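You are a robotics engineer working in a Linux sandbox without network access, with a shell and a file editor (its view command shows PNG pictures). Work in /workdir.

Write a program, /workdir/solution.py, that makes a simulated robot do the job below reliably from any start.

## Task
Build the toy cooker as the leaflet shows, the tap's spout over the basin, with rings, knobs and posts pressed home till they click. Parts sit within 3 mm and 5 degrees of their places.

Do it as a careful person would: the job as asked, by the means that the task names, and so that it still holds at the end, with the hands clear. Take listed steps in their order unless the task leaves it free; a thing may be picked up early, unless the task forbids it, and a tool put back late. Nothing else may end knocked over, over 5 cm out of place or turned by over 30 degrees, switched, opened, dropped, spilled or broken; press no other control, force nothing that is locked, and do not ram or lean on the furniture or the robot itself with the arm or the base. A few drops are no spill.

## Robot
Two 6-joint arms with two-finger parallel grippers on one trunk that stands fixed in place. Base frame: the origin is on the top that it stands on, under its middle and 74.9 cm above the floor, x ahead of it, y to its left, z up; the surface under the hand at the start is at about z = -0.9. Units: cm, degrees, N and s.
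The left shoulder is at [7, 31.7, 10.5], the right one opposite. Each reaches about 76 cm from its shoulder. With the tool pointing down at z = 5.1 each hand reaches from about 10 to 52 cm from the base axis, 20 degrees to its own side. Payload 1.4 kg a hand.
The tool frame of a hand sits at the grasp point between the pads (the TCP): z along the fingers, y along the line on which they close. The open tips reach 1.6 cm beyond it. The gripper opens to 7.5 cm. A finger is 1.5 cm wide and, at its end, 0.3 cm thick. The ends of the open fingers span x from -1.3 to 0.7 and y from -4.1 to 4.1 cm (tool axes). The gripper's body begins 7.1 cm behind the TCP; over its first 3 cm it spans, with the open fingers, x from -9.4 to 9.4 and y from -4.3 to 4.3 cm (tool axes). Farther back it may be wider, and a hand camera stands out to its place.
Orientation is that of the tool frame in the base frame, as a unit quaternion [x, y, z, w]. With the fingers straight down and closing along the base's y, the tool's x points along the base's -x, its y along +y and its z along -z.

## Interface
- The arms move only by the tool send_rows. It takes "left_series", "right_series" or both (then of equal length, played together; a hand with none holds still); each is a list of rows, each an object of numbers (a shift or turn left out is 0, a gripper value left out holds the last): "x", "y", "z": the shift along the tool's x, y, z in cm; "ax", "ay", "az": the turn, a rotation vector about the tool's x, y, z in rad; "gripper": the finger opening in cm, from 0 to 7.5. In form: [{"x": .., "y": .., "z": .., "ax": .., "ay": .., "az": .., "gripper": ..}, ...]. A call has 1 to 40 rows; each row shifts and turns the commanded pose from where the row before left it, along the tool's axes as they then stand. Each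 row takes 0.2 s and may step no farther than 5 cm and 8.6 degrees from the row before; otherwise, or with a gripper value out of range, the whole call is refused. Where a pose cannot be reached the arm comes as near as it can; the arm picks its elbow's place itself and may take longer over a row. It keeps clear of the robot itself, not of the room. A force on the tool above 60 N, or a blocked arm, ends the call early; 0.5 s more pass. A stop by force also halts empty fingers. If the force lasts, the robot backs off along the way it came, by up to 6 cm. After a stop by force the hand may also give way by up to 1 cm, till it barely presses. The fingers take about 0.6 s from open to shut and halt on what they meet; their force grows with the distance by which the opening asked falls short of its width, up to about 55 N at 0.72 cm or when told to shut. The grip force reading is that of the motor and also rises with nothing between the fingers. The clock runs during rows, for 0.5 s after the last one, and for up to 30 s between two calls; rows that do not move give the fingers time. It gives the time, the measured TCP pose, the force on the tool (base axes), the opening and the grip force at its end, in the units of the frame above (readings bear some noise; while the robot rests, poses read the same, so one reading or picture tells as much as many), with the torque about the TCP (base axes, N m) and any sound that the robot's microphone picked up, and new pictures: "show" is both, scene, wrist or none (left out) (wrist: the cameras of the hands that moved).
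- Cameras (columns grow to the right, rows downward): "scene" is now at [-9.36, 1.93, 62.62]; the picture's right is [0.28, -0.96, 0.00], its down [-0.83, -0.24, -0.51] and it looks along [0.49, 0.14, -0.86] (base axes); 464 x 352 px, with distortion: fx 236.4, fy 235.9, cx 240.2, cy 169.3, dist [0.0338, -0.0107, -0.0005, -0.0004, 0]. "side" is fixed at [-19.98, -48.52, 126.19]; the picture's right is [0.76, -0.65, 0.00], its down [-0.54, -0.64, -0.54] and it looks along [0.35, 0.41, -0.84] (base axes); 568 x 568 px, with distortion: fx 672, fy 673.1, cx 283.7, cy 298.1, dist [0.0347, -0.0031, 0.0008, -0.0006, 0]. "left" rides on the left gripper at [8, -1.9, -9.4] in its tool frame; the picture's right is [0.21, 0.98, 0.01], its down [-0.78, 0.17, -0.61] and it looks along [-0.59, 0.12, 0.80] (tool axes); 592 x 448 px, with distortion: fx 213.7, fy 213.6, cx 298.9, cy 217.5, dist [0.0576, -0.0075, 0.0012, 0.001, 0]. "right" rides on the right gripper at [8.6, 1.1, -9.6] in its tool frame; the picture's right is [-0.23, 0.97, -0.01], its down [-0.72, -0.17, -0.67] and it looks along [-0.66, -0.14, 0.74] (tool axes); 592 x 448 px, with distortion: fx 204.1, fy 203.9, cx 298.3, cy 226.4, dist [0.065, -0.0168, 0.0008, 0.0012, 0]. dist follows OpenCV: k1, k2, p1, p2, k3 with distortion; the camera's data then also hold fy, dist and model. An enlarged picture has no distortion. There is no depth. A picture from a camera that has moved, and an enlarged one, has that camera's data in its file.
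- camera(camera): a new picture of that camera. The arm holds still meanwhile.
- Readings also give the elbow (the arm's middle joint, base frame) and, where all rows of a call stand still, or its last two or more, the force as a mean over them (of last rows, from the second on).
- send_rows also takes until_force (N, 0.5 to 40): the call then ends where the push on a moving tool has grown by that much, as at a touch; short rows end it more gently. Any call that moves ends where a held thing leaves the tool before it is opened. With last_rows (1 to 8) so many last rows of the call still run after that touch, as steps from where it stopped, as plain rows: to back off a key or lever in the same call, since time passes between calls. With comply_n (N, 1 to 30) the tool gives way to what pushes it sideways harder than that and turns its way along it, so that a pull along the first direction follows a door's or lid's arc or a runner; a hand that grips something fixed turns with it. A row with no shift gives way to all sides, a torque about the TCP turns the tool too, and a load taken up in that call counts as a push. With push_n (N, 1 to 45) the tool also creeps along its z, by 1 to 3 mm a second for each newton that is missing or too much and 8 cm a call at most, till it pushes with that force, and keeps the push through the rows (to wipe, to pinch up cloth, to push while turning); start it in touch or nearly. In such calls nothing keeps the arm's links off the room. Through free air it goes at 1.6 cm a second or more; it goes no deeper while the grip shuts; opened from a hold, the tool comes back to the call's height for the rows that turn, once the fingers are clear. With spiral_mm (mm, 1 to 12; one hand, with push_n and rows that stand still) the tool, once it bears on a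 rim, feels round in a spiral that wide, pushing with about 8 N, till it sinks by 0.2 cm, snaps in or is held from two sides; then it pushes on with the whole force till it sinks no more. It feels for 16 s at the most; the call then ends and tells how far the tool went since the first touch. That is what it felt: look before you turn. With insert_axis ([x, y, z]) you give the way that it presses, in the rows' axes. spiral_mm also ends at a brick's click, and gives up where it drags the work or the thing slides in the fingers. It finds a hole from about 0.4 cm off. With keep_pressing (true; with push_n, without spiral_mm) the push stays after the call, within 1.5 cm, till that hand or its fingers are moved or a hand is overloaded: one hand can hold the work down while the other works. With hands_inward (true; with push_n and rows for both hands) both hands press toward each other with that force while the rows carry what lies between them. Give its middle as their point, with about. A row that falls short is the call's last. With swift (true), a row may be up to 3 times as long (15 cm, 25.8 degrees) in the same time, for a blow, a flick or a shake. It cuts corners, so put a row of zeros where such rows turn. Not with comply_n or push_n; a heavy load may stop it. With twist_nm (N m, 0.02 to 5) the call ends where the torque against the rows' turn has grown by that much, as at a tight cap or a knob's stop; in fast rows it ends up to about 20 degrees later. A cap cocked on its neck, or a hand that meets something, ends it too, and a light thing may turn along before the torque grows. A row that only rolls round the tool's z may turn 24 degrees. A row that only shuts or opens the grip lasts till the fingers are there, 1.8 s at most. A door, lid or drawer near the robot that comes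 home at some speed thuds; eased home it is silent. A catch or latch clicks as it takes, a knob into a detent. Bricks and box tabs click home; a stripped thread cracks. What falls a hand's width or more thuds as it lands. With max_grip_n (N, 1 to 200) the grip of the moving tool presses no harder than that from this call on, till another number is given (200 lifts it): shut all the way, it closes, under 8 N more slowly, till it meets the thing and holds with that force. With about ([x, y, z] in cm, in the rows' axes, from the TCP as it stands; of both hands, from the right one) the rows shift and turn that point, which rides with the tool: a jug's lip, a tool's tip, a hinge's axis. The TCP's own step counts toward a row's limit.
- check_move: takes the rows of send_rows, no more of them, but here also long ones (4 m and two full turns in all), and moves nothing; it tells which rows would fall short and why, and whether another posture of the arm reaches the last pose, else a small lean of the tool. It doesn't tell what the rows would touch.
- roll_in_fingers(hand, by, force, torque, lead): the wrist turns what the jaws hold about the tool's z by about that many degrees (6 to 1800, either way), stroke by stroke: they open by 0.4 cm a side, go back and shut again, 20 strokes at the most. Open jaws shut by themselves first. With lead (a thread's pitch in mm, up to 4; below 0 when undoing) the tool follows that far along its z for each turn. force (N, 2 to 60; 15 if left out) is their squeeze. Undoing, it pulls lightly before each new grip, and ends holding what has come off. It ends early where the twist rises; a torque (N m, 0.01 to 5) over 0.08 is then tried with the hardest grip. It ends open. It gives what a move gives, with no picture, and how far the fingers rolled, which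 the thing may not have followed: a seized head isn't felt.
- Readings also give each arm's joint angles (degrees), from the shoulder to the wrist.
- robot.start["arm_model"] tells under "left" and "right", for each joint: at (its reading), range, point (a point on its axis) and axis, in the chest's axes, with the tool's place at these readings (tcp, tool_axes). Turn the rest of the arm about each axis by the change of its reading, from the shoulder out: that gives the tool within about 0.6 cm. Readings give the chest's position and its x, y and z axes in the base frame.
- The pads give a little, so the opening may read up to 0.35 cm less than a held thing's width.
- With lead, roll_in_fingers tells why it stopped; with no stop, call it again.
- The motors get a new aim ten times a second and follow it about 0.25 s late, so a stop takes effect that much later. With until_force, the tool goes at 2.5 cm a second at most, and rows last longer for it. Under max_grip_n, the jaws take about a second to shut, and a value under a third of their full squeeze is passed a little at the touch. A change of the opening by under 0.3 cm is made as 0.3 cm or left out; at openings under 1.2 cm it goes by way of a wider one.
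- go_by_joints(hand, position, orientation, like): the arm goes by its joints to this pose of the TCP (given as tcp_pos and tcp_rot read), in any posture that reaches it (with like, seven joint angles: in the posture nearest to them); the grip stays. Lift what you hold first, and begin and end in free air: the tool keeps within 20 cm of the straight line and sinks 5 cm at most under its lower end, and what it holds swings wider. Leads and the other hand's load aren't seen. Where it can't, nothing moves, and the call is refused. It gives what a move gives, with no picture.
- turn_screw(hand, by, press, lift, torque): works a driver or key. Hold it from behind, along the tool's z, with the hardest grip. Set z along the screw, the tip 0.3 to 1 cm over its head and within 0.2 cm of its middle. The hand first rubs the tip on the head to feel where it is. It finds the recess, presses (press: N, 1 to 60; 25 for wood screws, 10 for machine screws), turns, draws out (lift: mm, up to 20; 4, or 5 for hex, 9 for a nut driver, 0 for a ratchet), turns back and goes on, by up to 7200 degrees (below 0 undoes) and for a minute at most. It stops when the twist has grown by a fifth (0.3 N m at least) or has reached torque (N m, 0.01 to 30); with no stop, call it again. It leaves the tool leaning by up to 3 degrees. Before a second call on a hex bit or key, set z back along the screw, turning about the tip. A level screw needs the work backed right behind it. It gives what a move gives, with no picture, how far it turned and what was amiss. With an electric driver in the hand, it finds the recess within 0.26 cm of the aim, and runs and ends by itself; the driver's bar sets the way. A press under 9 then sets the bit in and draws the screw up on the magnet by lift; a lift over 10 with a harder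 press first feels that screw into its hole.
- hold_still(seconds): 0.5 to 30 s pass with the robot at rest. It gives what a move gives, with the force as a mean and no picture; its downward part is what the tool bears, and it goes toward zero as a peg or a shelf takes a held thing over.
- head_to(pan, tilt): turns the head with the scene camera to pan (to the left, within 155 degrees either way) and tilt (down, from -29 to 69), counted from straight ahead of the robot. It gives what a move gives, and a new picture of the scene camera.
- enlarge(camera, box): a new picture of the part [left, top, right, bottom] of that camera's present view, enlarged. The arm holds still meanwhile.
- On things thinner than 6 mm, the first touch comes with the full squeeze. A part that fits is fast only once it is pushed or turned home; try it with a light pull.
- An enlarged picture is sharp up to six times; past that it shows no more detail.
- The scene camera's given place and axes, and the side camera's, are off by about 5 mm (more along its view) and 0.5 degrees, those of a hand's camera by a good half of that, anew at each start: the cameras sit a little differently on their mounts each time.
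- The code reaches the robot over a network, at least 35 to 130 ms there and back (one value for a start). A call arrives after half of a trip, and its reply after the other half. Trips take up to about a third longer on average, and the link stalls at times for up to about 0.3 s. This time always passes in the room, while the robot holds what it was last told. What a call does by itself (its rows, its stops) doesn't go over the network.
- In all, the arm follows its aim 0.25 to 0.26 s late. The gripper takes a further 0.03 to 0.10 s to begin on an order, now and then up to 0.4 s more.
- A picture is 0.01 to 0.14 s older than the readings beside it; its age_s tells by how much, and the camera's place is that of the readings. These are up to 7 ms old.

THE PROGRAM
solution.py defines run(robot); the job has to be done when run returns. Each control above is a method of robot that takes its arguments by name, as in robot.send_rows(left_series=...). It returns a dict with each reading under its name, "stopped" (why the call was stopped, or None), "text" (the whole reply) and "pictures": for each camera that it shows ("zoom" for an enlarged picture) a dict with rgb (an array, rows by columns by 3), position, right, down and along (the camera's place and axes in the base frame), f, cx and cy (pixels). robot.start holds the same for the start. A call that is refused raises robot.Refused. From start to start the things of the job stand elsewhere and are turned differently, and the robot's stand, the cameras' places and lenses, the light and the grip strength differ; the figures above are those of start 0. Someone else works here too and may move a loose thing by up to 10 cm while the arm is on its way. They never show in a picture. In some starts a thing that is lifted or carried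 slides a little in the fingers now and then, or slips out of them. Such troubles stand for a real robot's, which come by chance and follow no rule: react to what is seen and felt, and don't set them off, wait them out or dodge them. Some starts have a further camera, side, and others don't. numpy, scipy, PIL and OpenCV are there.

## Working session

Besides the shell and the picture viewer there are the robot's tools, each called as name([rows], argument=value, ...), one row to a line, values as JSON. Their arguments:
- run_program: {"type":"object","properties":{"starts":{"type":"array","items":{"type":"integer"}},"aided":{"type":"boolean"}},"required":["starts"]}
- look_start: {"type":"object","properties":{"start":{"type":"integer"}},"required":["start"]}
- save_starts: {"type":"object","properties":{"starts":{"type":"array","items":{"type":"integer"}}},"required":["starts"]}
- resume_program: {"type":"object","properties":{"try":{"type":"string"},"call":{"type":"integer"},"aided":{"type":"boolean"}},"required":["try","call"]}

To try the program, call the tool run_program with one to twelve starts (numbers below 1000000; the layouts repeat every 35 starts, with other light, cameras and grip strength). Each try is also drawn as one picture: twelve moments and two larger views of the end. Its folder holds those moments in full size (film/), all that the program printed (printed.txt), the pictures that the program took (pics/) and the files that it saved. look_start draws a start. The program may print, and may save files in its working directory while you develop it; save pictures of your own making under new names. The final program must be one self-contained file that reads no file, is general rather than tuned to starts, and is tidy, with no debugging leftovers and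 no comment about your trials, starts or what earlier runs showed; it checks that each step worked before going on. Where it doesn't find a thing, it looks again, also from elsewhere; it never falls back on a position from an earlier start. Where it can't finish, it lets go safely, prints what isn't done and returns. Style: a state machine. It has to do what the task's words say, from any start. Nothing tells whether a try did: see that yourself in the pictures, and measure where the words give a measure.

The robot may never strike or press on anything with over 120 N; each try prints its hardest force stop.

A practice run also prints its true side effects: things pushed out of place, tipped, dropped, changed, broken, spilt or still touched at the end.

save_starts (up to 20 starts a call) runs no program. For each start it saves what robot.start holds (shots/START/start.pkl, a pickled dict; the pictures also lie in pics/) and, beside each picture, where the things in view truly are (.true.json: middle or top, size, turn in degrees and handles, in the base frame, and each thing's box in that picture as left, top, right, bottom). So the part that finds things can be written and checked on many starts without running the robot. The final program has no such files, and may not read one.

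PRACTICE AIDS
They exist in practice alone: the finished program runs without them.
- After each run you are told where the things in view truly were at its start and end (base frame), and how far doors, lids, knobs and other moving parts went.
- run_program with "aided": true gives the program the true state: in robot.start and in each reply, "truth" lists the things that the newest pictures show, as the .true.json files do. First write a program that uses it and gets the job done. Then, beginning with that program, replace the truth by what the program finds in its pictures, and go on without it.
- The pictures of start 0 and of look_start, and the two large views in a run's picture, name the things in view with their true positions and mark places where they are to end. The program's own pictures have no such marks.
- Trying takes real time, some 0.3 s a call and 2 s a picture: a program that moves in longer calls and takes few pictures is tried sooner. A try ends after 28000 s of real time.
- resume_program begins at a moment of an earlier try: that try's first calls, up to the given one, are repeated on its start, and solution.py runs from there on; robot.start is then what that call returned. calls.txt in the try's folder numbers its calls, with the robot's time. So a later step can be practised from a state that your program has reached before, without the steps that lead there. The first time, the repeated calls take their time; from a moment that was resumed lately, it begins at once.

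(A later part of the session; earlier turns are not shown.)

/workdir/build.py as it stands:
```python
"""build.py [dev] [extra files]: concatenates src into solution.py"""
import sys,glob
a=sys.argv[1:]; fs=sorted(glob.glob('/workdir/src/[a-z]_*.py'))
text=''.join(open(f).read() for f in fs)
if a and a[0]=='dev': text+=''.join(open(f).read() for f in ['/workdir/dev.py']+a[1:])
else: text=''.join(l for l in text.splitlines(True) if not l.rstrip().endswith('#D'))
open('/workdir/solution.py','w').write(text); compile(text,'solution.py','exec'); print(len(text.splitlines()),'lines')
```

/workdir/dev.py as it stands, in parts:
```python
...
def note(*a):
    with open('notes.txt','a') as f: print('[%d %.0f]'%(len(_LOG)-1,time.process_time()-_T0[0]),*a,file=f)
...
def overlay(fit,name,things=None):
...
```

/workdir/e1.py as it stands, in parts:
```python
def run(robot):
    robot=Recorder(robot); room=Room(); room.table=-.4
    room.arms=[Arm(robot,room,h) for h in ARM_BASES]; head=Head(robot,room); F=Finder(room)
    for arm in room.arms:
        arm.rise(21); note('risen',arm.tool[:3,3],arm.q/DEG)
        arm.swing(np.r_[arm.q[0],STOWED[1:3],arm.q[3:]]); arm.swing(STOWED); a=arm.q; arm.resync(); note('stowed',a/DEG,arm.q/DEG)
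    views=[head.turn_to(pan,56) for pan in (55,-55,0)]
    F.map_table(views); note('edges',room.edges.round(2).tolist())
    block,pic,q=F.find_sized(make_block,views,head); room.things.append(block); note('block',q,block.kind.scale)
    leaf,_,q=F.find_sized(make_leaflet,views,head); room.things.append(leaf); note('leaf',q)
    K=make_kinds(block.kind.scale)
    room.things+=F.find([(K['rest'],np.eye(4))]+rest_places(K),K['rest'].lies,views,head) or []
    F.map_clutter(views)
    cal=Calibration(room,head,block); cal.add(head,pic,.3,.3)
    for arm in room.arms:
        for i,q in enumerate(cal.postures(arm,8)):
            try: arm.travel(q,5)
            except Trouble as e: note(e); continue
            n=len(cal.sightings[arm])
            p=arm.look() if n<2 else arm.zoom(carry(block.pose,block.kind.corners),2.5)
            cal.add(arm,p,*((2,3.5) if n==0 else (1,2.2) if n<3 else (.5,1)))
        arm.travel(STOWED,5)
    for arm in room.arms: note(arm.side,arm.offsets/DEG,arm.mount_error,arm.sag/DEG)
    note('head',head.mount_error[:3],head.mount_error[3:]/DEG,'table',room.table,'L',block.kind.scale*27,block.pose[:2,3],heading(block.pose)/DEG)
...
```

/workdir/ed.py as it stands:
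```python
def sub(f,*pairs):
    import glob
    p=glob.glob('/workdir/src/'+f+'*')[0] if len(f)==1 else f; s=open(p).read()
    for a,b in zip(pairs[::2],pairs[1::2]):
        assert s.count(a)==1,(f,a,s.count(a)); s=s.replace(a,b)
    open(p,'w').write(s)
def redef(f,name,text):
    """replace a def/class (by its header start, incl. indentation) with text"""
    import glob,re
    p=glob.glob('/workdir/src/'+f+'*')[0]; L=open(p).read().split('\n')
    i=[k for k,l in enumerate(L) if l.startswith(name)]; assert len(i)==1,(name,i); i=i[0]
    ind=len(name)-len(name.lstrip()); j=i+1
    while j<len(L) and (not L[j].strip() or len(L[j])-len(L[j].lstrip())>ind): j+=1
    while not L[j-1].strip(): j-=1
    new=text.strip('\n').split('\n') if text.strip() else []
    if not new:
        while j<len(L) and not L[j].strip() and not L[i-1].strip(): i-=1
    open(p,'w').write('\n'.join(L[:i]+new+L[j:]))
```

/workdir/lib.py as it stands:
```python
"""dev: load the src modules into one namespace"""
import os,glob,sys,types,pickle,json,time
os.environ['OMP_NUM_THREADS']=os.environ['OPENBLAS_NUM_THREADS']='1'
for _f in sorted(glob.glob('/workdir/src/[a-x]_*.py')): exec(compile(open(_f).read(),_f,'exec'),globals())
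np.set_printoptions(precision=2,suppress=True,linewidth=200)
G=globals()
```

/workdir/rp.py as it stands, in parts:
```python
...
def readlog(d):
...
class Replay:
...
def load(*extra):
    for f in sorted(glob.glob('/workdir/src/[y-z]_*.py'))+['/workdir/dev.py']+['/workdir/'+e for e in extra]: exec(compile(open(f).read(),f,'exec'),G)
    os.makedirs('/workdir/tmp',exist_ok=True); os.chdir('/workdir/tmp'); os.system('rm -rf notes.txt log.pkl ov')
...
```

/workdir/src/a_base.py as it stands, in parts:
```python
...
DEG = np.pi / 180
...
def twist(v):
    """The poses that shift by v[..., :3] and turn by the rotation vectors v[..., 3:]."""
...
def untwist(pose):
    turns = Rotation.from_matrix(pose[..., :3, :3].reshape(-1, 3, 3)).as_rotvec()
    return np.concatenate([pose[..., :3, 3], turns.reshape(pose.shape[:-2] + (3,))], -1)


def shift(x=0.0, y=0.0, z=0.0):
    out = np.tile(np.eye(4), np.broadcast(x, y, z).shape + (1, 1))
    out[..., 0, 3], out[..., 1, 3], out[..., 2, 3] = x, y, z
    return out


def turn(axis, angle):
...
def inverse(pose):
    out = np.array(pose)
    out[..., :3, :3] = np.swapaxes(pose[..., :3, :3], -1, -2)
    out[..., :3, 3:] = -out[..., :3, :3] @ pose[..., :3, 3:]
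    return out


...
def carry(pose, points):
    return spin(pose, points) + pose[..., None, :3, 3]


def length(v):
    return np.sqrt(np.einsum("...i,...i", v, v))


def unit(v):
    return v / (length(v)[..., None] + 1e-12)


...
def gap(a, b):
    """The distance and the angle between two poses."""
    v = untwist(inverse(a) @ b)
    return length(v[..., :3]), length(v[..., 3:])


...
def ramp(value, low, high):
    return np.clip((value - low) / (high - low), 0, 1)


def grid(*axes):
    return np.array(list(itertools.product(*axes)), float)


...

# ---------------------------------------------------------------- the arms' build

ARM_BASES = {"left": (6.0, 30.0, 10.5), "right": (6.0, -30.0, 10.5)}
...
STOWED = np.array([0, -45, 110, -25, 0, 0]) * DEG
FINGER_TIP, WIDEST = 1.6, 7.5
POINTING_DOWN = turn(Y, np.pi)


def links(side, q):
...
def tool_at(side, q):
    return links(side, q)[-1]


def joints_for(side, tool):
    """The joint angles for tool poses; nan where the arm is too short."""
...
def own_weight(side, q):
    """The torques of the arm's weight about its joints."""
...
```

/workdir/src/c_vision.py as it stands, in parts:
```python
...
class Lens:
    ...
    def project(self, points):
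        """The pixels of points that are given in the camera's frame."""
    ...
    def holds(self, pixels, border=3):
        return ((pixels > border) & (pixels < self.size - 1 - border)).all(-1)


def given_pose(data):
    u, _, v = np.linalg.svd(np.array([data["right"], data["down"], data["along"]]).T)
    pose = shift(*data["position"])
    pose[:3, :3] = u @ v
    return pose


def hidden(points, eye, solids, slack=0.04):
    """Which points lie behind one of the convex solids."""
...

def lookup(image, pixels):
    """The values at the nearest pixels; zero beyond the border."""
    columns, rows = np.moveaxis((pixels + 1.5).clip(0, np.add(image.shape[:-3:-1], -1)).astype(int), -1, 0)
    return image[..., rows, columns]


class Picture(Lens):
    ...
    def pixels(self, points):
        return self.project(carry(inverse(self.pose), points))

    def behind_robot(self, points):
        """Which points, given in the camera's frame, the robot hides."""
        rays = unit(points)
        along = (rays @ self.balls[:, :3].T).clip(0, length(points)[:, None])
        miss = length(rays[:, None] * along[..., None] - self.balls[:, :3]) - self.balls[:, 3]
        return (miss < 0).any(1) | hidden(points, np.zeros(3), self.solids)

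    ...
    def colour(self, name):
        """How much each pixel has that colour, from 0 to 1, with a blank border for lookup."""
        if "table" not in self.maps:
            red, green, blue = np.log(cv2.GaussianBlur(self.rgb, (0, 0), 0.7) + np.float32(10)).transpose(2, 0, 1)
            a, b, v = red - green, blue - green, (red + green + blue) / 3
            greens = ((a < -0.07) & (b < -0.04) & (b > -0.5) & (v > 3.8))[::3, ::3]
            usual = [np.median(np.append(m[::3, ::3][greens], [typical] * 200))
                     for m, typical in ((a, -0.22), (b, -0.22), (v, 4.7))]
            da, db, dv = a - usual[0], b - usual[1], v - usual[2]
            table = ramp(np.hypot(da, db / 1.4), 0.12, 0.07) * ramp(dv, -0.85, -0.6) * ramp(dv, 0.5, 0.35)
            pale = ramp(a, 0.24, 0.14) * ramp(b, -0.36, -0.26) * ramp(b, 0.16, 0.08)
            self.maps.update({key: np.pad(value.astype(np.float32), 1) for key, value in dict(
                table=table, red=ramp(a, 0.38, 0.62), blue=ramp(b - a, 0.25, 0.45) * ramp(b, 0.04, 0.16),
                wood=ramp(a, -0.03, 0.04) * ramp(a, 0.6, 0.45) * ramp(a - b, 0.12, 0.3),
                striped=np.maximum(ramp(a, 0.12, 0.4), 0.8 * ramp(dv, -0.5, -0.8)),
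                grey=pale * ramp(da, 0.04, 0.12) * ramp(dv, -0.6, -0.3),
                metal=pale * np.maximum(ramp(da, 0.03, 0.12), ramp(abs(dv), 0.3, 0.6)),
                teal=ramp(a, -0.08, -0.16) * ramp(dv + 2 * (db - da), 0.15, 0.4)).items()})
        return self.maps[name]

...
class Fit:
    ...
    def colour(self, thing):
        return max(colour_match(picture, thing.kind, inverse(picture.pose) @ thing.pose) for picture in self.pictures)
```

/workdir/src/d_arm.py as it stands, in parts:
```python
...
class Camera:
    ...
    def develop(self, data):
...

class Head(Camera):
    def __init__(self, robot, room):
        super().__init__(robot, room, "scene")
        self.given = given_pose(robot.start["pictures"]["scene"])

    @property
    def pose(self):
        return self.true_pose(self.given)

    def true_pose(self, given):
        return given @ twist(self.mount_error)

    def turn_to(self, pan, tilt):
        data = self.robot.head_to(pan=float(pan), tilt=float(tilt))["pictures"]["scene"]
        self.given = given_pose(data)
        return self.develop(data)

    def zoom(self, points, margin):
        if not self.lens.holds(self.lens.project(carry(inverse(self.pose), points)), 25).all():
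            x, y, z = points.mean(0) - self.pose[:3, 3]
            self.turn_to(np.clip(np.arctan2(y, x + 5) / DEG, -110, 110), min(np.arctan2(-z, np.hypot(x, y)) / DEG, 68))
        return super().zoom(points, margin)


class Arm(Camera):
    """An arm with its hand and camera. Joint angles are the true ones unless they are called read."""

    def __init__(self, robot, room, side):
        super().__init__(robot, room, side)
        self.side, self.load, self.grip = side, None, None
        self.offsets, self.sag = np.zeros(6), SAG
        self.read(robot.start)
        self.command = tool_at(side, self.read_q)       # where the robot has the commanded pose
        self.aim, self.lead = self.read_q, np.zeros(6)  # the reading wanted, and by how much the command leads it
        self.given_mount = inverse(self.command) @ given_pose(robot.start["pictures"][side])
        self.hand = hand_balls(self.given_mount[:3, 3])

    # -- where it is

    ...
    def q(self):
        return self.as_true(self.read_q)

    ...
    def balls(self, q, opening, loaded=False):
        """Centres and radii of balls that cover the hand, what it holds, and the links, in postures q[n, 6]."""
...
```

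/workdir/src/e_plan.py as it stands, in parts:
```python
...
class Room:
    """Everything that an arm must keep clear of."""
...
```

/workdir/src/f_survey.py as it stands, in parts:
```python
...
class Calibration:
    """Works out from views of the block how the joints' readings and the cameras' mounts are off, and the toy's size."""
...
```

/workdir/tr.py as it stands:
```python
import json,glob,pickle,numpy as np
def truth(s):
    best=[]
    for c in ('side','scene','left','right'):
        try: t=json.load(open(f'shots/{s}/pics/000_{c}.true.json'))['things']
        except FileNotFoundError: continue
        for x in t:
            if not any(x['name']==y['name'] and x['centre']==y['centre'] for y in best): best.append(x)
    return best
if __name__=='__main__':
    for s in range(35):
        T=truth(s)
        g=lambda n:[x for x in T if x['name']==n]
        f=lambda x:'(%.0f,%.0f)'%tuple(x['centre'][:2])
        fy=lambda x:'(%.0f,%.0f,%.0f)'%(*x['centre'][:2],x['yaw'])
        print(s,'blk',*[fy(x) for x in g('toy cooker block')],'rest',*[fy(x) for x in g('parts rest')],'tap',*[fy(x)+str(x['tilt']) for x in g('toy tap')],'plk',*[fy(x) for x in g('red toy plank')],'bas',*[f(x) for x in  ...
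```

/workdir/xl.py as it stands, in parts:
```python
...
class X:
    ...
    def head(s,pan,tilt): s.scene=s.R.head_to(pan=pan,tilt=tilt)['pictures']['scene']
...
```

View /workdir/v/m1.png

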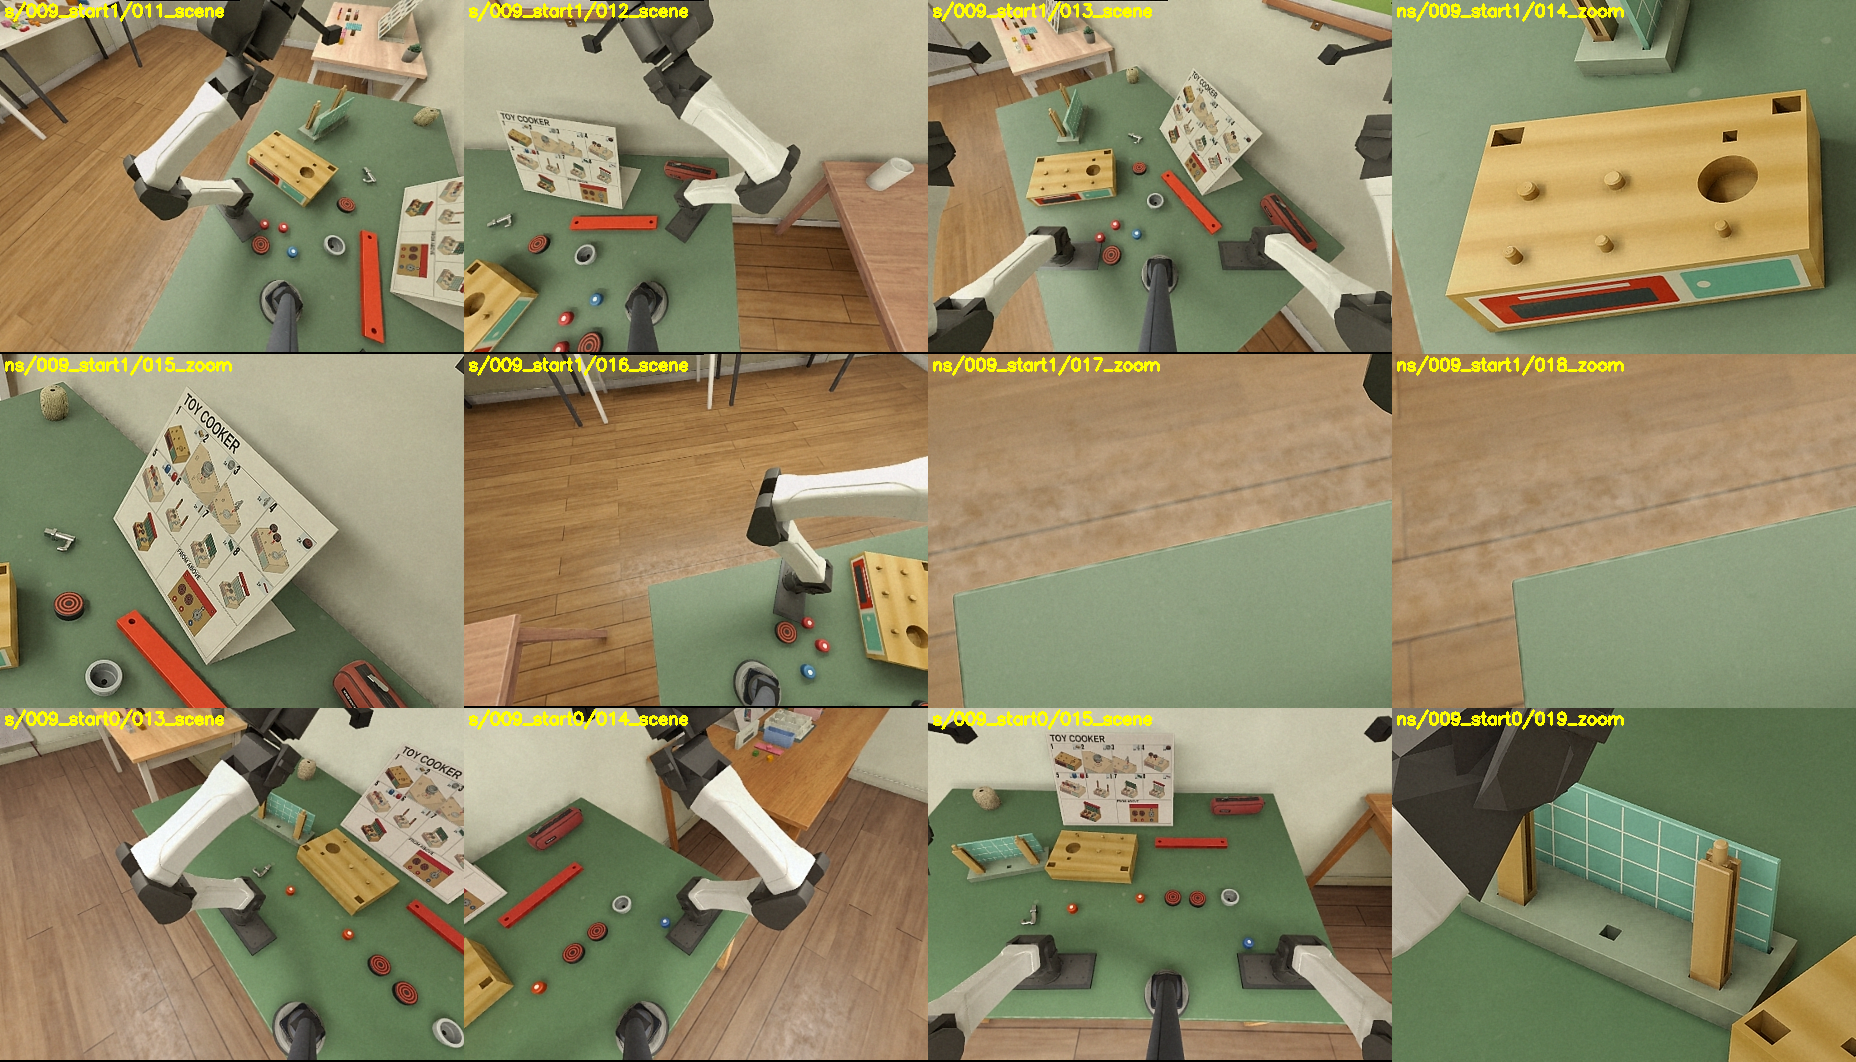

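```bash
cd /workdir && cat > t1.py <<'E'
from rp import *
from tplan import world
D=[]
for s in (0,1,12):
    for n,k,r in readlog(f'runs/009_start{s}'):
        if 'scene' in r.get('pictures',{}): D.append((*r['head pan, tilt'],given_pose(r['pictures']['scene'])))
class Fake:
    def __init__(s,n): s.start=pickle.load(open(f'/workdir/shots/{n}/start.pkl','rb'))
rows=[]
for s in range(35):
    R=Fake(s); D.append((*R.start['head pan, tilt'],given_pose(R.start['pictures']['scene'])))
    room=Room(); room.arms=[Arm(R,room,h) for h in ARM_BASES]; p=Head(R,room).develop(R.start['pictures']['scene'])
    from tr import truth
    t=[x for x in truth(s) if x['name']=='tiled back board'][0]; P=carry(shift(*t['centre'])@turn(Z,t['yaw']*DEG),grid(np.linspace(-6,6,9),[0],np.linspace(-2,3,5)))
    P=P[~p.behind_robot(carry(inverse(p.pose),P))]
    r,g,b=np.log(cv2.GaussianBlur(p.rgb,(0,0),.7)+10.).transpose(2,0,1); F=np.array([r-g,b-g,(r+g+b)/3]); m=p.colour('table')[1:-1,1:-1]>.5; m=ndimage.binary_erosion(m,iterations=2); u=np.median(F[:,m],1)
    if len(P)>12:
        v=lookup(np.pad(F,((0,0),(1,1),(1,1))),p.pixels(P))-u[:,None]; T=F[:,m]-u[:,None]
        rows.append('%d %s tb%s'%(s,np.median(v,1),np.percentile(T[1]-T[0],[99])))
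print('; '.join(rows))
pan,tilt,M=[np.array(c) for c in zip(*D)]
def f(x): return shift(*x[:3])@turn(Z,pan*DEG)@shift(x[3])@turn(Y,tilt*DEG)@shift(*x[4:7])@turn(Y,np.pi/2)@turn(Z,-np.pi/2)
r=least_squares(lambda x:np.r_[(f(x)-M)[:,:3,3].ravel(),x[3]*.01],np.zeros(7)); print(r.x,np.abs(r.fun).max(),gap(f(r.x),M)[1].max()/DEG)
print(np.c_[pan,tilt,M[:,:3,3]][:10])
E
sed -i 's/room.arms=\[Arm(.left.,shift(8,-1.9,-9.4)),Arm(.right.,shift(8.6,1.1,-9.6))\]/R=types.SimpleNamespace(start=pickle.load(open(f"\/workdir\/shots\/{s}\/start.pkl","rb"))); room.arms=[Arm(R,room,h) for h in ARM_BASES]\n    for a in room.arms: a.read_q=a.aim=STOWED/' tplan.py; python3 t1.py
```

```text
0 [-0.07  0.13  0.04] tb[0.04]; 2 [-0.    0.12  0.26] tb[0.04]; 3 [0.   0.18 0.25] tb[0.03]; 5 [-0.02  0.13  0.08] tb[0.02]; 6 [-0.02  0.    0.11] tb[0.04]; 7 [-0.02  0.15  0.24] tb[0.04]; 8 [0.05 0.2  0.53] tb[0.04]; 12 [-0.01  0.1   0.48] tb[0.03]; 13 [-0.05  0.12  0.22] tb[0.03]; 14 [0.03 0.03 0.27] tb[0.02]; 16 [-0.03  0.13  0.21] tb[0.03]; 17 [-0.07  0.07  0.38] tb[0.03]; 18 [0.02 0.2  0.45] tb[0.04]; 19 [-0.03  0.18  0.41] tb[0.04]; 20 [-0.06  0.06  0.32] tb[0.03]; 22 [0.01 0.13 0.19] tb[0.03]; 24 [-0.02  0.14  0.34] tb[0.04]; 25 [0.03 0.15 0.05] tb[0.04]; 26 [-0.07  0.02  0.2 ] tb[0.04]; 28 [-0.05  0.1   0.33] tb[0.03]; 32 [-0.01  0.08  0.28] tb[0.09]; 33 [ 0.3  -0.16  0.23] tb[0.02]
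[-16.    -0.    69.41  -0.02   9.37  -0.     2.51] 0.04058330863782089 0.06862205356112551
[[ 16.2   59.4   -9.36   1.93  62.62]
 [ 55.1   56.   -11.82   5.99  63.04]
 [-55.    56.   -11.81  -5.98  63.04]
 [  0.    56.    -8.69  -0.    63.04]
 [ 44.7   38.7   -9.69   6.23  65.51]
 [  5.7   56.1   -8.74   0.72  63.03]
 [ 54.9   56.1  -11.8    5.96  63.04]
 [-55.1   56.1  -11.82  -5.99  63.04]
 [  0.    56.1   -8.7   -0.01  63.04]
 [109.9   63.1  -18.2    6.08  62.19]]
```

```bash
cd /workdir && python3 - <<'E'
from ed import *
sub('c',"teal=ramp(a, -0.08, -0.16) * ramp(dv + 2 * (db - da), 0.15, 0.4)","teal=ramp(a, -0.03, -0.1) * ramp(db - da, 0.04, 0.09) * ramp(dv, -0.25, -0.05)",
"""def lookup(""",'''def behind_balls(points, centres, radii):
    """Which points, seen from the origin, lie behind one of the balls."""
    along = (unit(points) @ centres.T).clip(0, length(points)[:, None])
    return (length(unit(points)[:, None] * along[..., None] - centres) < radii).any(1)


def lookup(''')
redef('c','    def behind_robot','''
    def behind_robot(self, points):
        """Which points, given in the camera's frame, the robot hides."""
        return behind_balls(points, self.balls[:, :3], self.balls[:, 3]) | hidden(points, np.zeros(3), self.solids)
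''')
redef('d','class Head','''
class Head(Camera):
    def __init__(self, robot, room):
        super().__init__(robot, room, "scene")
        self.given = given_pose(robot.start["pictures"]["scene"])

    @property
    def pose(self):
        return self.true_pose(self.given)

    def true_pose(self, given):
        return given @ twist(self.mount_error)

    def turn_to(self, pan, tilt):
        data = self.robot.head_to(pan=float(pan), tilt=float(tilt))["pictures"]["scene"]
        self.given = given_pose(data)
        return self.develop(data)

    def look_round(self):
        return [self.turn_to(pan, 56) for pan in (50, -50, 0)]

    def zoom(self, points, margin):
        """Turns first if the points are out of view, or show better past the arms from another angle."""
        x, y, z = points.mean(0) - NECK
        angles = grid(np.arctan2(y, x) / DEG + np.array([0, 15, -15, 30, -30, 45, -45, 60, -60]),
                      np.arctan2(-z, np.hypot(x, y)) / DEG + np.array([0, 15])).clip((-150, 0), (150, 68))
        poses = [self.pose, *shift(*NECK) @ turn(Z, angles[:, 0] * DEG) @ turn(Y, angles[:, 1] * DEG) @ NECK_TO_EYE]
        centres, radii = (np.concatenate(column, -2 + i) for i, column in
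                          enumerate(zip(*[arm.balls(arm.q[None], arm.opening) for arm in self.room.arms])))
        shares = []
        for view in inverse(np.array(poses)):
            there = carry(view, points)
            shares.append((self.lens.holds(self.lens.project(there), 6 + 3 * margin)
                           & ~behind_balls(there, carry(view, centres[0]), radii + 1)).mean())
        if max(shares) > shares[0] + 0.1:
            self.turn_to(*angles[np.argmax(shares) - 1])
        return super().zoom(points, margin)
''')
sub('a',"POINTING_DOWN = turn(Y, np.pi)\n","POINTING_DOWN = turn(Y, np.pi)\nNECK, NECK_TO_EYE = (-16.0, 0.0, 69.4), shift(9.37, 0, 2.51) @ turn(Y, np.pi / 2) @ turn(Z, -np.pi / 2)\n","the arms' build","the robot's build")
sub('e1.py',"views=[head.turn_to(pan,56) for pan in (55,-55,0)]","views=head.look_round()")
E
cat >> dev.py <<'E'
def guarded(f):
    def g(robot):
        try: f(robot)
        except Exception: note(traceback.format_exc()); print('CRASH')
    return g
E
echo "run=guarded(run)" >> e1.py
python3 build.py dev e1.py
```

```text
1586 lines
```

run_program(starts=[12])

```text
start 12: the program ran to its end; ended at 154 s after 67 calls; force stops 0; side effects: none; picture: runs/010_start12/film.png
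truly, at the start (base frame, cm): toy cooker block middle [30.3, -4.2, 2.9], turned 79.0 degrees; toy sink basin middle [32.6, -30.8, 0.4], turned -171.0 degrees; toy tap middle [16.6, 24.1, 0.0], turned 119.0 degrees; tiled back board middle [41.8, 27.1, 4.8], turned 93.0 degrees; red toy plank middle [39.9, -46.5, -0.1], turned 73.0 degrees; toy hob ring middle [23.5, -35.3, -0.1], turned -13.0 degrees; toy hob ring middle [15.4, -53.0, -0.1], turned -151.0 degrees; red toy knob middle [21.3, -43.2, 0.1], turned -25.0 degrees; red toy knob middle [17.1, -22.5, 0.1], turned -119.0 degrees; blue toy knob middle [44.6, -11.2, 0.1], turned -42.0 degrees; grooved post middle [36.3, 35.2, 6.8], turned 93.0 degrees; grooved post middle [37.3, 18.5, 6.8], turned 93.0 degrees; parts rest middle [39.0, 27.0, 0.2], turned -87.0 degrees; leaflet middle [62.4, -16.5, 12.0], turned -99.0 degrees; pencil case middle [53.3, -66.2, 2.4], turned -115.0 degrees; ball of twine middle [77.9, 39.2, 2.6], turned -56.0 degrees
truly, at the end (base frame, cm): toy cooker block middle [30.3, -4.2, 2.9], turned 79.0 degrees; toy sink basin middle [32.6, -30.8, 0.4], turned -171.0 degrees; toy tap middle [16.6, 24.1, 0.0], turned 119.0 degrees; tiled back board middle [41.8, 27.1, 4.8], turned 93.0 degrees; red toy plank middle [39.9, -46.5, -0.1], turned 73.0 degrees; toy hob ring middle [23.5, -35.3, -0.1], turned -13.0 degrees; toy hob ring middle [15.4, -53.0, -0.1], turned -151.0 degrees; red toy knob middle [21.3, -43.2, 0.1], turned -25.0 degrees; red toy knob middle [17.1, -22.5, 0.1], turned -119.0 degrees; blue toy knob middle [44.6, -11.2, 0.1], turned -42.0 degrees; grooved post middle [36.3, 35.2, 6.8], turned 93.0 degrees; grooved post middle [37.3, 18.5, 6.8], turned 93.0 degrees
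```

```bash
cd /workdir && tail -n +6 runs/010_start12/notes.txt; python3 -c "
from tr import *
print([(x['size'],x['foot_top_z']) for x in truth(12) if 'block' in x['name']])"
```

```text
[12 1] block 0.8555579959824696 0.9837166411503103
[13 1] leaf 0.5904855032940212
[14 3] sight scene q 0.86 [-0.02  0.18  0.01  0.15  0.02 -0.01]
[16 4] sight left q 0.81 [-0.49  1.43 -0.6  -1.85  0.37 -3.9 ]
[19 4] sight left q 0.85 [ 0.41  0.63 -0.24 -0.66 -0.66  0.2 ]
[22 5] sight left q 0.87 [ 1.12 -1.09 -0.02 -0.13  1.62 -0.27]
[25 6] sight left q 0.76 [-0.69 -0.12 -0.34 -0.95 -0.14  0.22]
[28 6] sight left q 0.85 [-0.42 -0.23 -0.19  0.47 -0.5   0.18]
[30 7] sight left q 0.82 [ 0.26 -0.03  0.32 -1.17  0.01 -0.14]
[32 7] sight left q 0.84 [ 0.22 -0.12  0.1  -0.22 -0.77  0.46]
[34 8] sight left q 0.85 [ 0.27 -0.25  0.19 -0.81 -0.56 -0.05]
[37 9] sight right q 0.76 [ 0.23  0.21 -0.93  0.05  0.76 -1.5 ]
[39 10] sight right q 0.81 [-0.38 -0.33 -0.45  0.4  -0.5   0.39]
[41 10] sight right q 0.90 [ 0.2   0.88  0.09 -0.7   1.14 -0.28]
[44 11] sight right q 0.85 [-0.13  0.03 -0.22  0.47 -0.24 -0.17]
[48 12] sight right q 0.76 [ 0.43  0.13  0.11  1.39 -0.92  0.48]
[50 13] sight right q 0.84 [ 0.22  0.06 -0.04  0.39  1.1  -0.19]
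[52 14] sight right q 0.89 [ 0.07  0.02 -0.11  0.28 -0.78 -0.1 ]
[54 15] sight right q 0.81 [ 0.9   0.03  0.2  -0.14 -0.24 -0.86]
[55 15] left [ 1.28 -0.43 -1.01  4.38 -2.14 -2.7 ] [-0.04 -0.32  0.1  -0.    0.    0.  ] [0.   0.05 0.18 0.18 0.06 0.  ]
[55 15] right [-0.5   0.4  -1.12  3.26  1.15 -1.49] [ 0.1  -0.18  0.06 -0.    0.    0.  ] [0.   0.03 0.14 0.22 0.26 0.  ]
[55 15] head [ 0.45 -0.06 -0.36] [0.12 0.2  0.02] table 0.14241533327674472 L 26.511465218183893 [29.3  -4.45] 78.85815775568072
[55 15] chi [ 0.25 13.38 13.31 36.98 15.57 23.87 17.84 12.24 25.96  9.24 23.84 21.2  10.34 24.8  24.75 12.26 39.52]
[57 18] plank [ 38.66 -46.42   0.87]
[58 18] basin [ 31.44 -30.76   1.33]
[59 18] ring [ 22.47 -35.29   0.82]
[60 18] ring [ 14.46 -52.92   0.82]
[61 18] red knob [ 16.05 -22.56   1.12]
[62 19] red knob [ 20.34 -43.11   1.11]
[63 19] blue knob [ 43.24 -11.28   1.14]
[67 22] tap [15.39 23.51  0.95]
[([26.6, 16.7, 7.6], [-0.9, 6.7])]
```

```bash
cd /workdir && cat > t2.py <<'E'
from rp import *
R=Replay(sys.argv[1]); load('e1.py'); keep=[]
o=Calibration.__init__
def ini(s,*a): o(s,*a); keep.append(s)
Calibration.__init__=ini
try: G['run'](R)
except End as e: print(e)
c=keep[0]
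pickle.dump((c.first,{k.name:v for k,v in c.sightings.items()},{a.side:a.given_mount for a in c.room.arms}),open('/workdir/tmp/sight_%s.pkl'%sys.argv[1].split('start')[1],'wb'))
E
python3 t2.py runs/010_start12; cat > t3.py <<'E'
from lib import *
from tr import truth
for s in map(int,sys.argv[1:]):
  first,S,GM=pickle.load(open(f'tmp/sight_{s}.pkl','rb')); b=[x for x in truth(s) if 'block' in x['name']][0]; print(s,b['centre'],b['yaw'],b['size'],b['foot_top_z'])
  def res(x,raw=False):
    X_,Y_,z,yaw,sc=first+x[:5]; B=shift(X_,Y_,z+6.1*sc)@turn(Z,yaw); out=[]
    for i,h in enumerate(ARM_BASES):
        given,rel,lever,W=(np.array(c) for c in zip(*S[h])); rel[:,:3,3]*=sc; y=x[5+18*i:23+18*i]
        q=joints_for(h,given@inverse(GM[h])); C=tool_at(h,q+y[:6]+y[12:]*own_weight(h,q))@GM[h]@twist(y[6:12])
        e=untwist(inverse(B@rel@lever)@C@lever); out.append(e if raw else (W@e[...,None])[...,0])
    if raw: return np.vstack(out)/np.repeat((1,DEG),3)
    return np.r_[np.vstack(out).ravel(),x/np.r_[2,2,.6,.04,.03,np.tile([.04]*6+[.25]*3+[.005]*3+[.03]*6,2)]]
  x=least_squares(res,np.zeros(41)).x; print((first+x[:5])*[1,1,1,57.3,27]); print(np.sqrt((res(x,1)**2).mean(0)))
  for i in (0,1): y=x[5+18*i:23+18*i]; print(y[:6]/DEG,y[6:9],y[9:12]/DEG,y[12:]/DEG)
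E
python3 t3.py 12; python3 calib5.py 2>&1 | sed -n 8,14p | cut -c1-150
```

```text
12 [30.3, -4.2, 2.9] 79.0 [26.6, 16.7, 7.6] [-0.9, 6.7]
[29.31 -4.31  0.32 78.93 26.38]
[0.25 0.1  0.11 0.39 0.42 0.29]
[ 1.37 -0.02  0.82  4.52 -2.12 -2.69] [-0.03 -0.25  0.02] [-0.2   0.14  0.07] [ 0.   -0.01 -0.11 -0.21 -1.01 -0.  ]
[-0.17  1.26  1.63  3.29  0.94 -1.29] [ 0.13 -0.14  0.12] [0.08 0.15 0.05] [-0.   -0.12 -0.37  0.05 -0.45  0.  ]
mode 1
2 rms [0.06 0.06 0.08 0.16 0.19 0.23] med [0.04 0.02 0.03 0.09 0.11 0.18] L [ 0.2 -0.3 -2.1 -0.6 -0.1 -0.5] [0.32 0.   0.03] R [-1.5  0.8 -2.9  1.6  1
    comp deg/Nm [ 0.    0.03  0.52 -0.13  0.83  0.  ] backl [0. 0. 0. 0. 0. 0.]
3 rms [0.06 0.05 0.05 0.17 0.1  0.17] med [0.03 0.04 0.02 0.08 0.06 0.12] L [ 1.1 -0.9 -1.2 -2.2 -2.5  2.6] [ 0.01 -0.54 -0.05] R [ 1.  -1.3 -1.2 -4.1
    comp deg/Nm [0.   0.1  0.34 0.16 1.28 0.  ] backl [0. 0. 0. 0. 0. 0.]
5 rms [0.05 0.06 0.06 0.13 0.11 0.22] med [0.04 0.03 0.05 0.08 0.05 0.17] L [ 0.9 -0.3  1.4  0.8 -1.5  5.1] [ 0.04 -0.03 -0.22] R [-1.4  0.   0.9  2.2
    comp deg/Nm [0.   0.06 0.09 0.54 0.78 0.  ] backl [0. 0. 0. 0. 0. 0.]
```

```bash
cd /workdir && sed -e 's/cal.postures(arm,8)/cal.postures(arm,36)/' -e 's/^            cal.add(arm,p,.*/&\n            if i%6==5: robot.hold_still(seconds=1); cal.add(arm,arm.look(),.5,1)/' e1.py > e2.py && python3 build.py dev e2.py && sed -i "s/load('e1.py')/load(sys.argv[2])/" t2.py
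```

```text
1587 lines
```

run_program(starts=[5,28])

```text
start 5: the program ran to its end; ended at 455 s after 208 calls; force stops 0; side effects: none; picture: runs/011_start5/film.png
truly, at the start (base frame, cm): toy cooker block middle [20.3, -5.2, 3.3], turned -89.0 degrees; toy sink basin middle [11.9, -42.9, 1.0], turned 26.0 degrees; toy tap middle [40.5, 10.8, 0.6], turned -129.0 degrees; tiled back board middle [32.9, 30.7, 5.2], turned 100.0 degrees; red toy plank middle [49.7, -39.2, 0.5], turned 79.0 degrees; toy hob ring middle [29.8, -34.3, 0.5], turned 163.0 degrees; toy hob ring middle [45.4, -6.4, 0.5], turned -173.0 degrees; red toy knob middle [24.7, -41.4, 0.7], turned 74.0 degrees; red toy knob middle [24.5, -23.9, 0.7], turned 58.0 degrees; blue toy knob middle [39.4, -8.1, 0.7], turned 7.0 degrees; grooved post middle [27.4, 37.8, 7.0], turned 100.0 degrees; grooved post middle [30.0, 22.2, 7.0], turned 98.0 degrees; parts rest middle [30.7, 30.3, 0.8], turned -80.0 degrees; leaflet middle [61.7, 3.3, 13.8], turned -78.0 degrees; pencil case middle [68.6, -51.2, 3.0], turned -146.0 degrees; ball of twine middle [64.8, 58.5, 3.2], turned -24.0 degrees
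truly, at the end (base frame, cm): toy cooker block middle [20.3, -5.2, 3.3], turned -89.0 degrees; toy sink basin middle [11.9, -42.9, 1.0], turned 26.0 degrees; toy tap middle [40.5, 10.8, 0.6], turned -129.0 degrees; tiled back board middle [32.9, 30.7, 5.2], turned 100.0 degrees; red toy plank middle [49.7, -39.2, 0.5], turned 79.0 degrees; toy hob ring middle [29.8, -34.3, 0.5], turned 163.0 degrees; toy hob ring middle [45.4, -6.4, 0.5], turned -173.0 degrees; red toy knob middle [24.7, -41.4, 0.7], turned 74.0 degrees; red toy knob middle [24.5, -23.9, 0.7], turned 58.0 degrees; blue toy knob middle [39.4, -8.1, 0.7], turned 7.0 degrees; grooved post middle [27.4, 37.8, 7.0], turned 100.0 degrees; grooved post middle [30.0, 22.2, 7.0], turned 98.0 degrees

start 28: the program ran to its end; ended at 439 s after 213 calls; force stops 0; side effects: none; picture: runs/011_start28/film.png
truly, at the start (base frame, cm): toy cooker block middle [36.1, 2.7, 3.5], turned 7.0 degrees; toy sink basin middle [53.0, -22.5, 0.7], turned -60.0 degrees; toy tap middle [23.5, 22.5, 0.3], turned -165.0 degrees; tiled back board middle [38.1, 33.0, 5.6], turned 101.0 degrees; red toy plank middle [57.7, -34.1, 0.2], turned -20.0 degrees; toy hob ring middle [27.2, -51.5, 0.1], turned 157.0 degrees; toy hob ring middle [20.2, -38.0, 0.1], turned 51.0 degrees; red toy knob middle [40.4, -36.6, 0.4], turned -67.0 degrees; red toy knob middle [42.4, -18.5, 0.4], turned -153.0 degrees; blue toy knob middle [33.3, -21.1, 0.4], turned -147.0 degrees; grooved post middle [31.5, 41.1, 7.7], turned -83.0 degrees; grooved post middle [35.0, 23.0, 7.7], turned 101.0 degrees; parts rest middle [35.6, 32.5, 0.5], turned -79.0 degrees; ball of twine middle [62.5, 57.6, 2.7], turned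 -70.0 degrees; leaflet middle [64.5, 1.1, 12.8], turned -81.0 degrees; pencil case middle [74.7, -52.1, 2.4], turned -124.0 degrees
truly, at the end (base frame, cm): toy cooker block middle [36.1, 2.7, 3.5], turned 7.0 degrees; toy sink basin middle [53.0, -22.5, 0.7], turned -60.0 degrees; toy tap middle [23.5, 22.5, 0.3], turned -165.0 degrees; tiled back board middle [38.1, 33.0, 5.6], turned 101.0 degrees; red toy plank middle [57.7, -34.1, 0.2], turned -20.0 degrees; toy hob ring middle [27.2, -51.5, 0.1], turned 157.0 degrees; toy hob ring middle [20.2, -38.0, 0.1], turned 51.0 degrees; red toy knob middle [40.4, -36.6, 0.4], turned -67.0 degrees; red toy knob middle [42.4, -18.5, 0.4], turned -153.0 degrees; blue toy knob middle [33.3, -21.1, 0.4], turned -147.0 degrees; grooved post middle [31.5, 41.1, 7.7], turned -83.0 degrees; grooved post middle [35.0, 23.0, 7.7], turned 101.0 degrees
```

```bash
cd /workdir && (python3 t2.py runs/011_start5 e2.py; python3 t2.py runs/011_start28 e2.py) 2>&1 | tail -3; cat > t3.py <<'E'
from lib import *
from tr import truth
TERMS=dict(off=(lambda h,q,d:1+0*q,.04),sag=(lambda h,q,d:own_weight(h,q),.03),gain=(lambda h,q,d:q-q.mean(0),.02),sin=(lambda h,q,d:np.sin(q),.02),cos=(lambda h,q,d:np.cos(q),.02),
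  gs=(lambda h,q,d:np.tanh(own_weight(h,q)/.1),.01),dir=(lambda h,q,d:d,.01))
def fit(s,names,base=0,show=False):
  first,S,GM=pickle.load(open(f'tmp/sight_{s}.pkl','rb')); b=[x for x in truth(s) if 'block' in x['name']][0]; n=12+6*len(names); D={}
  for h in ARM_BASES:
      given,rel,lever,W=(np.array(c) for c in zip(*S[h])); q=joints_for(h,given@inverse(GM[h])); d=np.diff(np.vstack([STOWED,q]),axis=0)
      for i in range(len(d)):
          if abs(d[i]).max()<.02: d[i]=d[i-1]
      D[h]=(rel,lever,W,q,np.array([TERMS[k][0](h,q,np.sign(d)) for k in names]))
  def res(x,raw=False):
    X_,Y_,z,yaw,sc=first+x[:5]; B=shift(X_,Y_,z+6.1*sc)@turn(Z,yaw); out=[]
    for i,h in enumerate(ARM_BASES):
        rel,lever,W,q,F=D[h]; rel=rel.copy(); rel[:,:3,3]*=sc; y=x[5+n*i:5+n*(i+1)].reshape(-1,6); A=shift(*ARM_BASES[h])
        C=A@twist(y[1])@inverse(A)@tool_at(h,q+(F*y[2:,None]).sum(0))@GM[h]@twist(y[0])
        e=untwist(inverse(B@rel@lever)@C@lever); out.append(e if raw else (W@e[...,None])[...,0])
    if raw: return np.vstack(out)/np.repeat((1,DEG),3)
    return np.r_[np.vstack(out).ravel(),x/np.r_[2,2,2,.04,.03,np.tile([.25]*3+[.005]*3+[base*.5+1e-4]*3+[base*.01+1e-6]*3+sum(([TERMS[k][1]]*6 for k in names),[]),2)]]
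  r=least_squares(res,np.zeros(5+2*n),method='lm'); x=r.x; print(s,names,base,'chi %.0f'%(2*r.cost),np.sqrt((res(x,1)**2).mean(0)),'err',(first+x[:5])*[1,1,1,57.3,27]-[*b['centre'][:2],b['foot_top_z'][0],b['yaw'],b['size'][0]])
  if show:
    Y_=x[5:].reshape(2,-1,6)
    for j,k in enumerate(['mount','base']+names): u=np.repeat((1,DEG),3) if j<2 else DEG; print('  ',k,Y_[0,j]/u,Y_[1,j]/u)
  return res(x,1),D
if __name__=='__main__':
 for s in (5,28):
  r,D=fit(s,['off','sag'],0,True); print(r[[5,6,12,13,19,20]])
  for e in (['gain'],['sin','cos'],['gs'],['dir']): fit(s,['off','sag']+e)
  fit(s,['off','sag'],1)
E
python3 t3.py
```

```text
5 ['off', 'sag'] 0 chi 807 [0.14 0.08 0.08 0.27 0.27 0.19] err [-1.21  0.24  0.81 -0.56 -0.08]
   mount [ 0.13  0.11 -0.29  0.21  0.11  0.17] [ 0.12 -0.22  0.11 -0.07 -0.32 -0.23]
   base [-0.  0.  0.  0. -0.  0.] [ 0. -0. -0. -0. -0. -0.]
   off [ 0.42 -0.17 -0.06  2.72 -1.88  4.91] [-1.   -0.08 -1.12  4.1   1.82  3.23]
   sag [0.   0.04 0.04 0.27 0.45 0.  ] [0.   0.02 0.16 0.19 1.24 0.  ]
[[ 0.01 -0.03  0.06 -0.05 -0.11 -0.11]
 [ 0.06 -0.05  0.05 -0.09 -0.19 -0.19]
 [-0.08  0.   -0.01 -0.22  0.26 -0.16]
 [-0.05  0.04 -0.03 -0.15  0.15 -0.06]
 [-0.02  0.05  0.07 -0.08  0.5  -0.12]
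 [ 0.22  0.09  0.06 -0.04  0.07 -0.32]]
5 ['off', 'sag', 'gain'] 0 chi 743 [0.14 0.08 0.08 0.27 0.27 0.19] err [-1.22  0.24  0.95 -0.57 -0.22]
5 ['off', 'sag', 'sin', 'cos'] 0 chi 702 [0.14 0.08 0.08 0.26 0.26 0.19] err [-1.21  0.25  0.95 -0.56 -0.21]
5 ['off', 'sag', 'gs'] 0 chi 760 [0.14 0.08 0.09 0.26 0.25 0.18] err [-1.21  0.21  0.74 -0.58 -0.07]
5 ['off', 'sag', 'dir'] 0 chi 712 [0.13 0.08 0.08 0.26 0.27 0.16] err [-1.17  0.24  0.84 -0.54 -0.12]
5 ['off', 'sag'] 1 chi 269 [0.09 0.06 0.04 0.13 0.17 0.14] err [-1.3   0.28  0.53 -0.42 -0.01]
28 ['off', 'sag'] 0 chi 996 [0.14 0.1  0.08 0.23 0.24 0.24] err [ 0.84 -0.62  0.41 -1.15  0.11]
   mount [-0.09 -0.14 -0.38 -0.42  0.02  0.04] [ 0.18 -0.39 -0.29 -0.04 -0.33 -0.33]
   base [-0. -0.  0.  0. -0. -0.] [ 0.  0. -0. -0. -0. -0.]
   off [-1.71  0.62 -1.05 -2.6   2.13 -0.19] [-0.92  0.2  -0.8   0.01 -1.53  0.52]
   sag [ 0.   -0.01  0.08  0.07 -0.83  0.  ] [0.   0.01 0.12 0.25 0.02 0.  ]
[[ 0.04 -0.07 -0.05 -0.15  0.19 -0.08]
 [ 0.04 -0.09 -0.07 -0.21  0.1  -0.06]
 [-0.03 -0.1   0.05 -0.41  0.07 -0.02]
 [-0.15  0.03  0.04 -0.13  0.22 -0.08]
 [-0.29  0.11 -0.03  0.05  0.12 -0.38]
 [-0.25  0.13  0.01 -0.04  0.03 -0.34]]
28 ['off', 'sag', 'gain'] 0 chi 913 [0.13 0.09 0.08 0.21 0.24 0.2 ] err [ 0.92 -0.58  0.06 -1.14  0.29]
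28 ['off', 'sag', 'sin', 'cos'] 0 chi 888 [0.13 0.09 0.08 0.21 0.23 0.2 ] err [ 0.92 -0.57  0.08 -1.13  0.27]
28 ['off', 'sag', 'gs'] 0 chi 979 [0.14 0.09 0.08 0.23 0.24 0.24] err [ 0.84 -0.64  0.42 -1.17  0.11]
28 ['off', 'sag', 'dir'] 0 chi 850 [0.13 0.09 0.08 0.22 0.24 0.23] err [ 0.85 -0.59  0.37 -1.1   0.07]
28 ['off', 'sag'] 1 chi 251 [0.06 0.05 0.04 0.11 0.08 0.12] err [ 0.49 -0.38  0.53 -0.8   0.06]
```

```bash
cd /workdir && cat > t4.py <<'E'
from t3 import *
for s in (5,28,12):
    fit(s,['off','sag'],2,True)
    if s!=12:
        for e in (['gain'],['gs'],['dir'],['dir','gs','sin','cos']): fit(s,['off','sag']+e,2,e==['dir'] and s==5)
    m=pickle.load(open(f'shots/{s}/start.pkl','rb'))['arm_model']
    print([[j['point'],j['axis']] for h in ARM_BASES for j in (m[h]['joints'] if 'joints' in m[h] else m[h])[:1]])
E
python3 t4.py
```

```text
5 ['off', 'sag'] 2 chi 265 [0.09 0.06 0.04 0.13 0.17 0.14] err [-1.19  0.28  0.47 -0.34 -0.01]
   mount [ 0.14 -0.01 -0.23  0.17  0.07  0.13] [ 0.06 -0.27  0.11 -0.09 -0.19 -0.1 ]
   base [ 0.06  0.27 -0.05  0.13 -0.86  0.1 ] [ 0.21 -0.31 -0.12 -0.34 -0.79 -0.11]
   off [ 0.4   0.15  0.25  2.38 -2.26  4.54] [-0.44  0.17 -0.57  3.57  2.08  3.64]
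   sag [0.   0.04 0.03 0.28 0.74 0.  ] [0.   0.05 0.11 0.37 0.97 0.  ]
5 ['off', 'sag', 'gain'] 2 chi 241 [0.09 0.06 0.04 0.12 0.17 0.13] err [-1.18  0.28  0.51 -0.34 -0.05]
5 ['off', 'sag', 'gs'] 2 chi 248 [0.09 0.06 0.04 0.13 0.17 0.14] err [-1.2   0.27  0.44 -0.35 -0.01]
5 ['off', 'sag', 'dir'] 2 chi 164 [0.08 0.05 0.03 0.12 0.17 0.1 ] err [-1.16  0.29  0.49 -0.32 -0.02]
   mount [ 0.15 -0.02 -0.21  0.17  0.06  0.11] [ 0.06 -0.32  0.14 -0.12 -0.19 -0.11]
   base [ 0.06  0.31 -0.06  0.   -0.96  0.1 ] [ 0.2  -0.35 -0.12 -0.32 -0.81 -0.11]
   off [ 0.41  0.43  0.04  2.44 -2.28  4.53] [-0.46  0.43 -1.02  3.68  2.11  3.62]
   sag [0.   0.04 0.03 0.29 0.93 0.  ] [0.   0.04 0.14 0.37 1.08 0.  ]
   dir [-0.11 -0.02 -0.   -0.   -0.04 -0.05] [-0.13 -0.01 -0.   -0.   -0.02 -0.03]
5 ['off', 'sag', 'dir', 'gs', 'sin', 'cos'] 2 chi 141 [0.08 0.05 0.03 0.11 0.16 0.08] err [-1.18  0.29  0.53 -0.33 -0.07]Traceback (most recent call last):
  File "/workdir/t4.py", line 7, in <module>
    print([[j['point'],j['axis']] for h in ARM_BASES for j in (m[h]['joints'] if 'joints' in m[h] else m[h])[:1]])
                                                              ~~~~~~~~~~~~~~~~~~~~~~~~~~~~~~~~~~~~~~~~~~~~~~^^^^
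KeyError: slice(None, 1, None)
```

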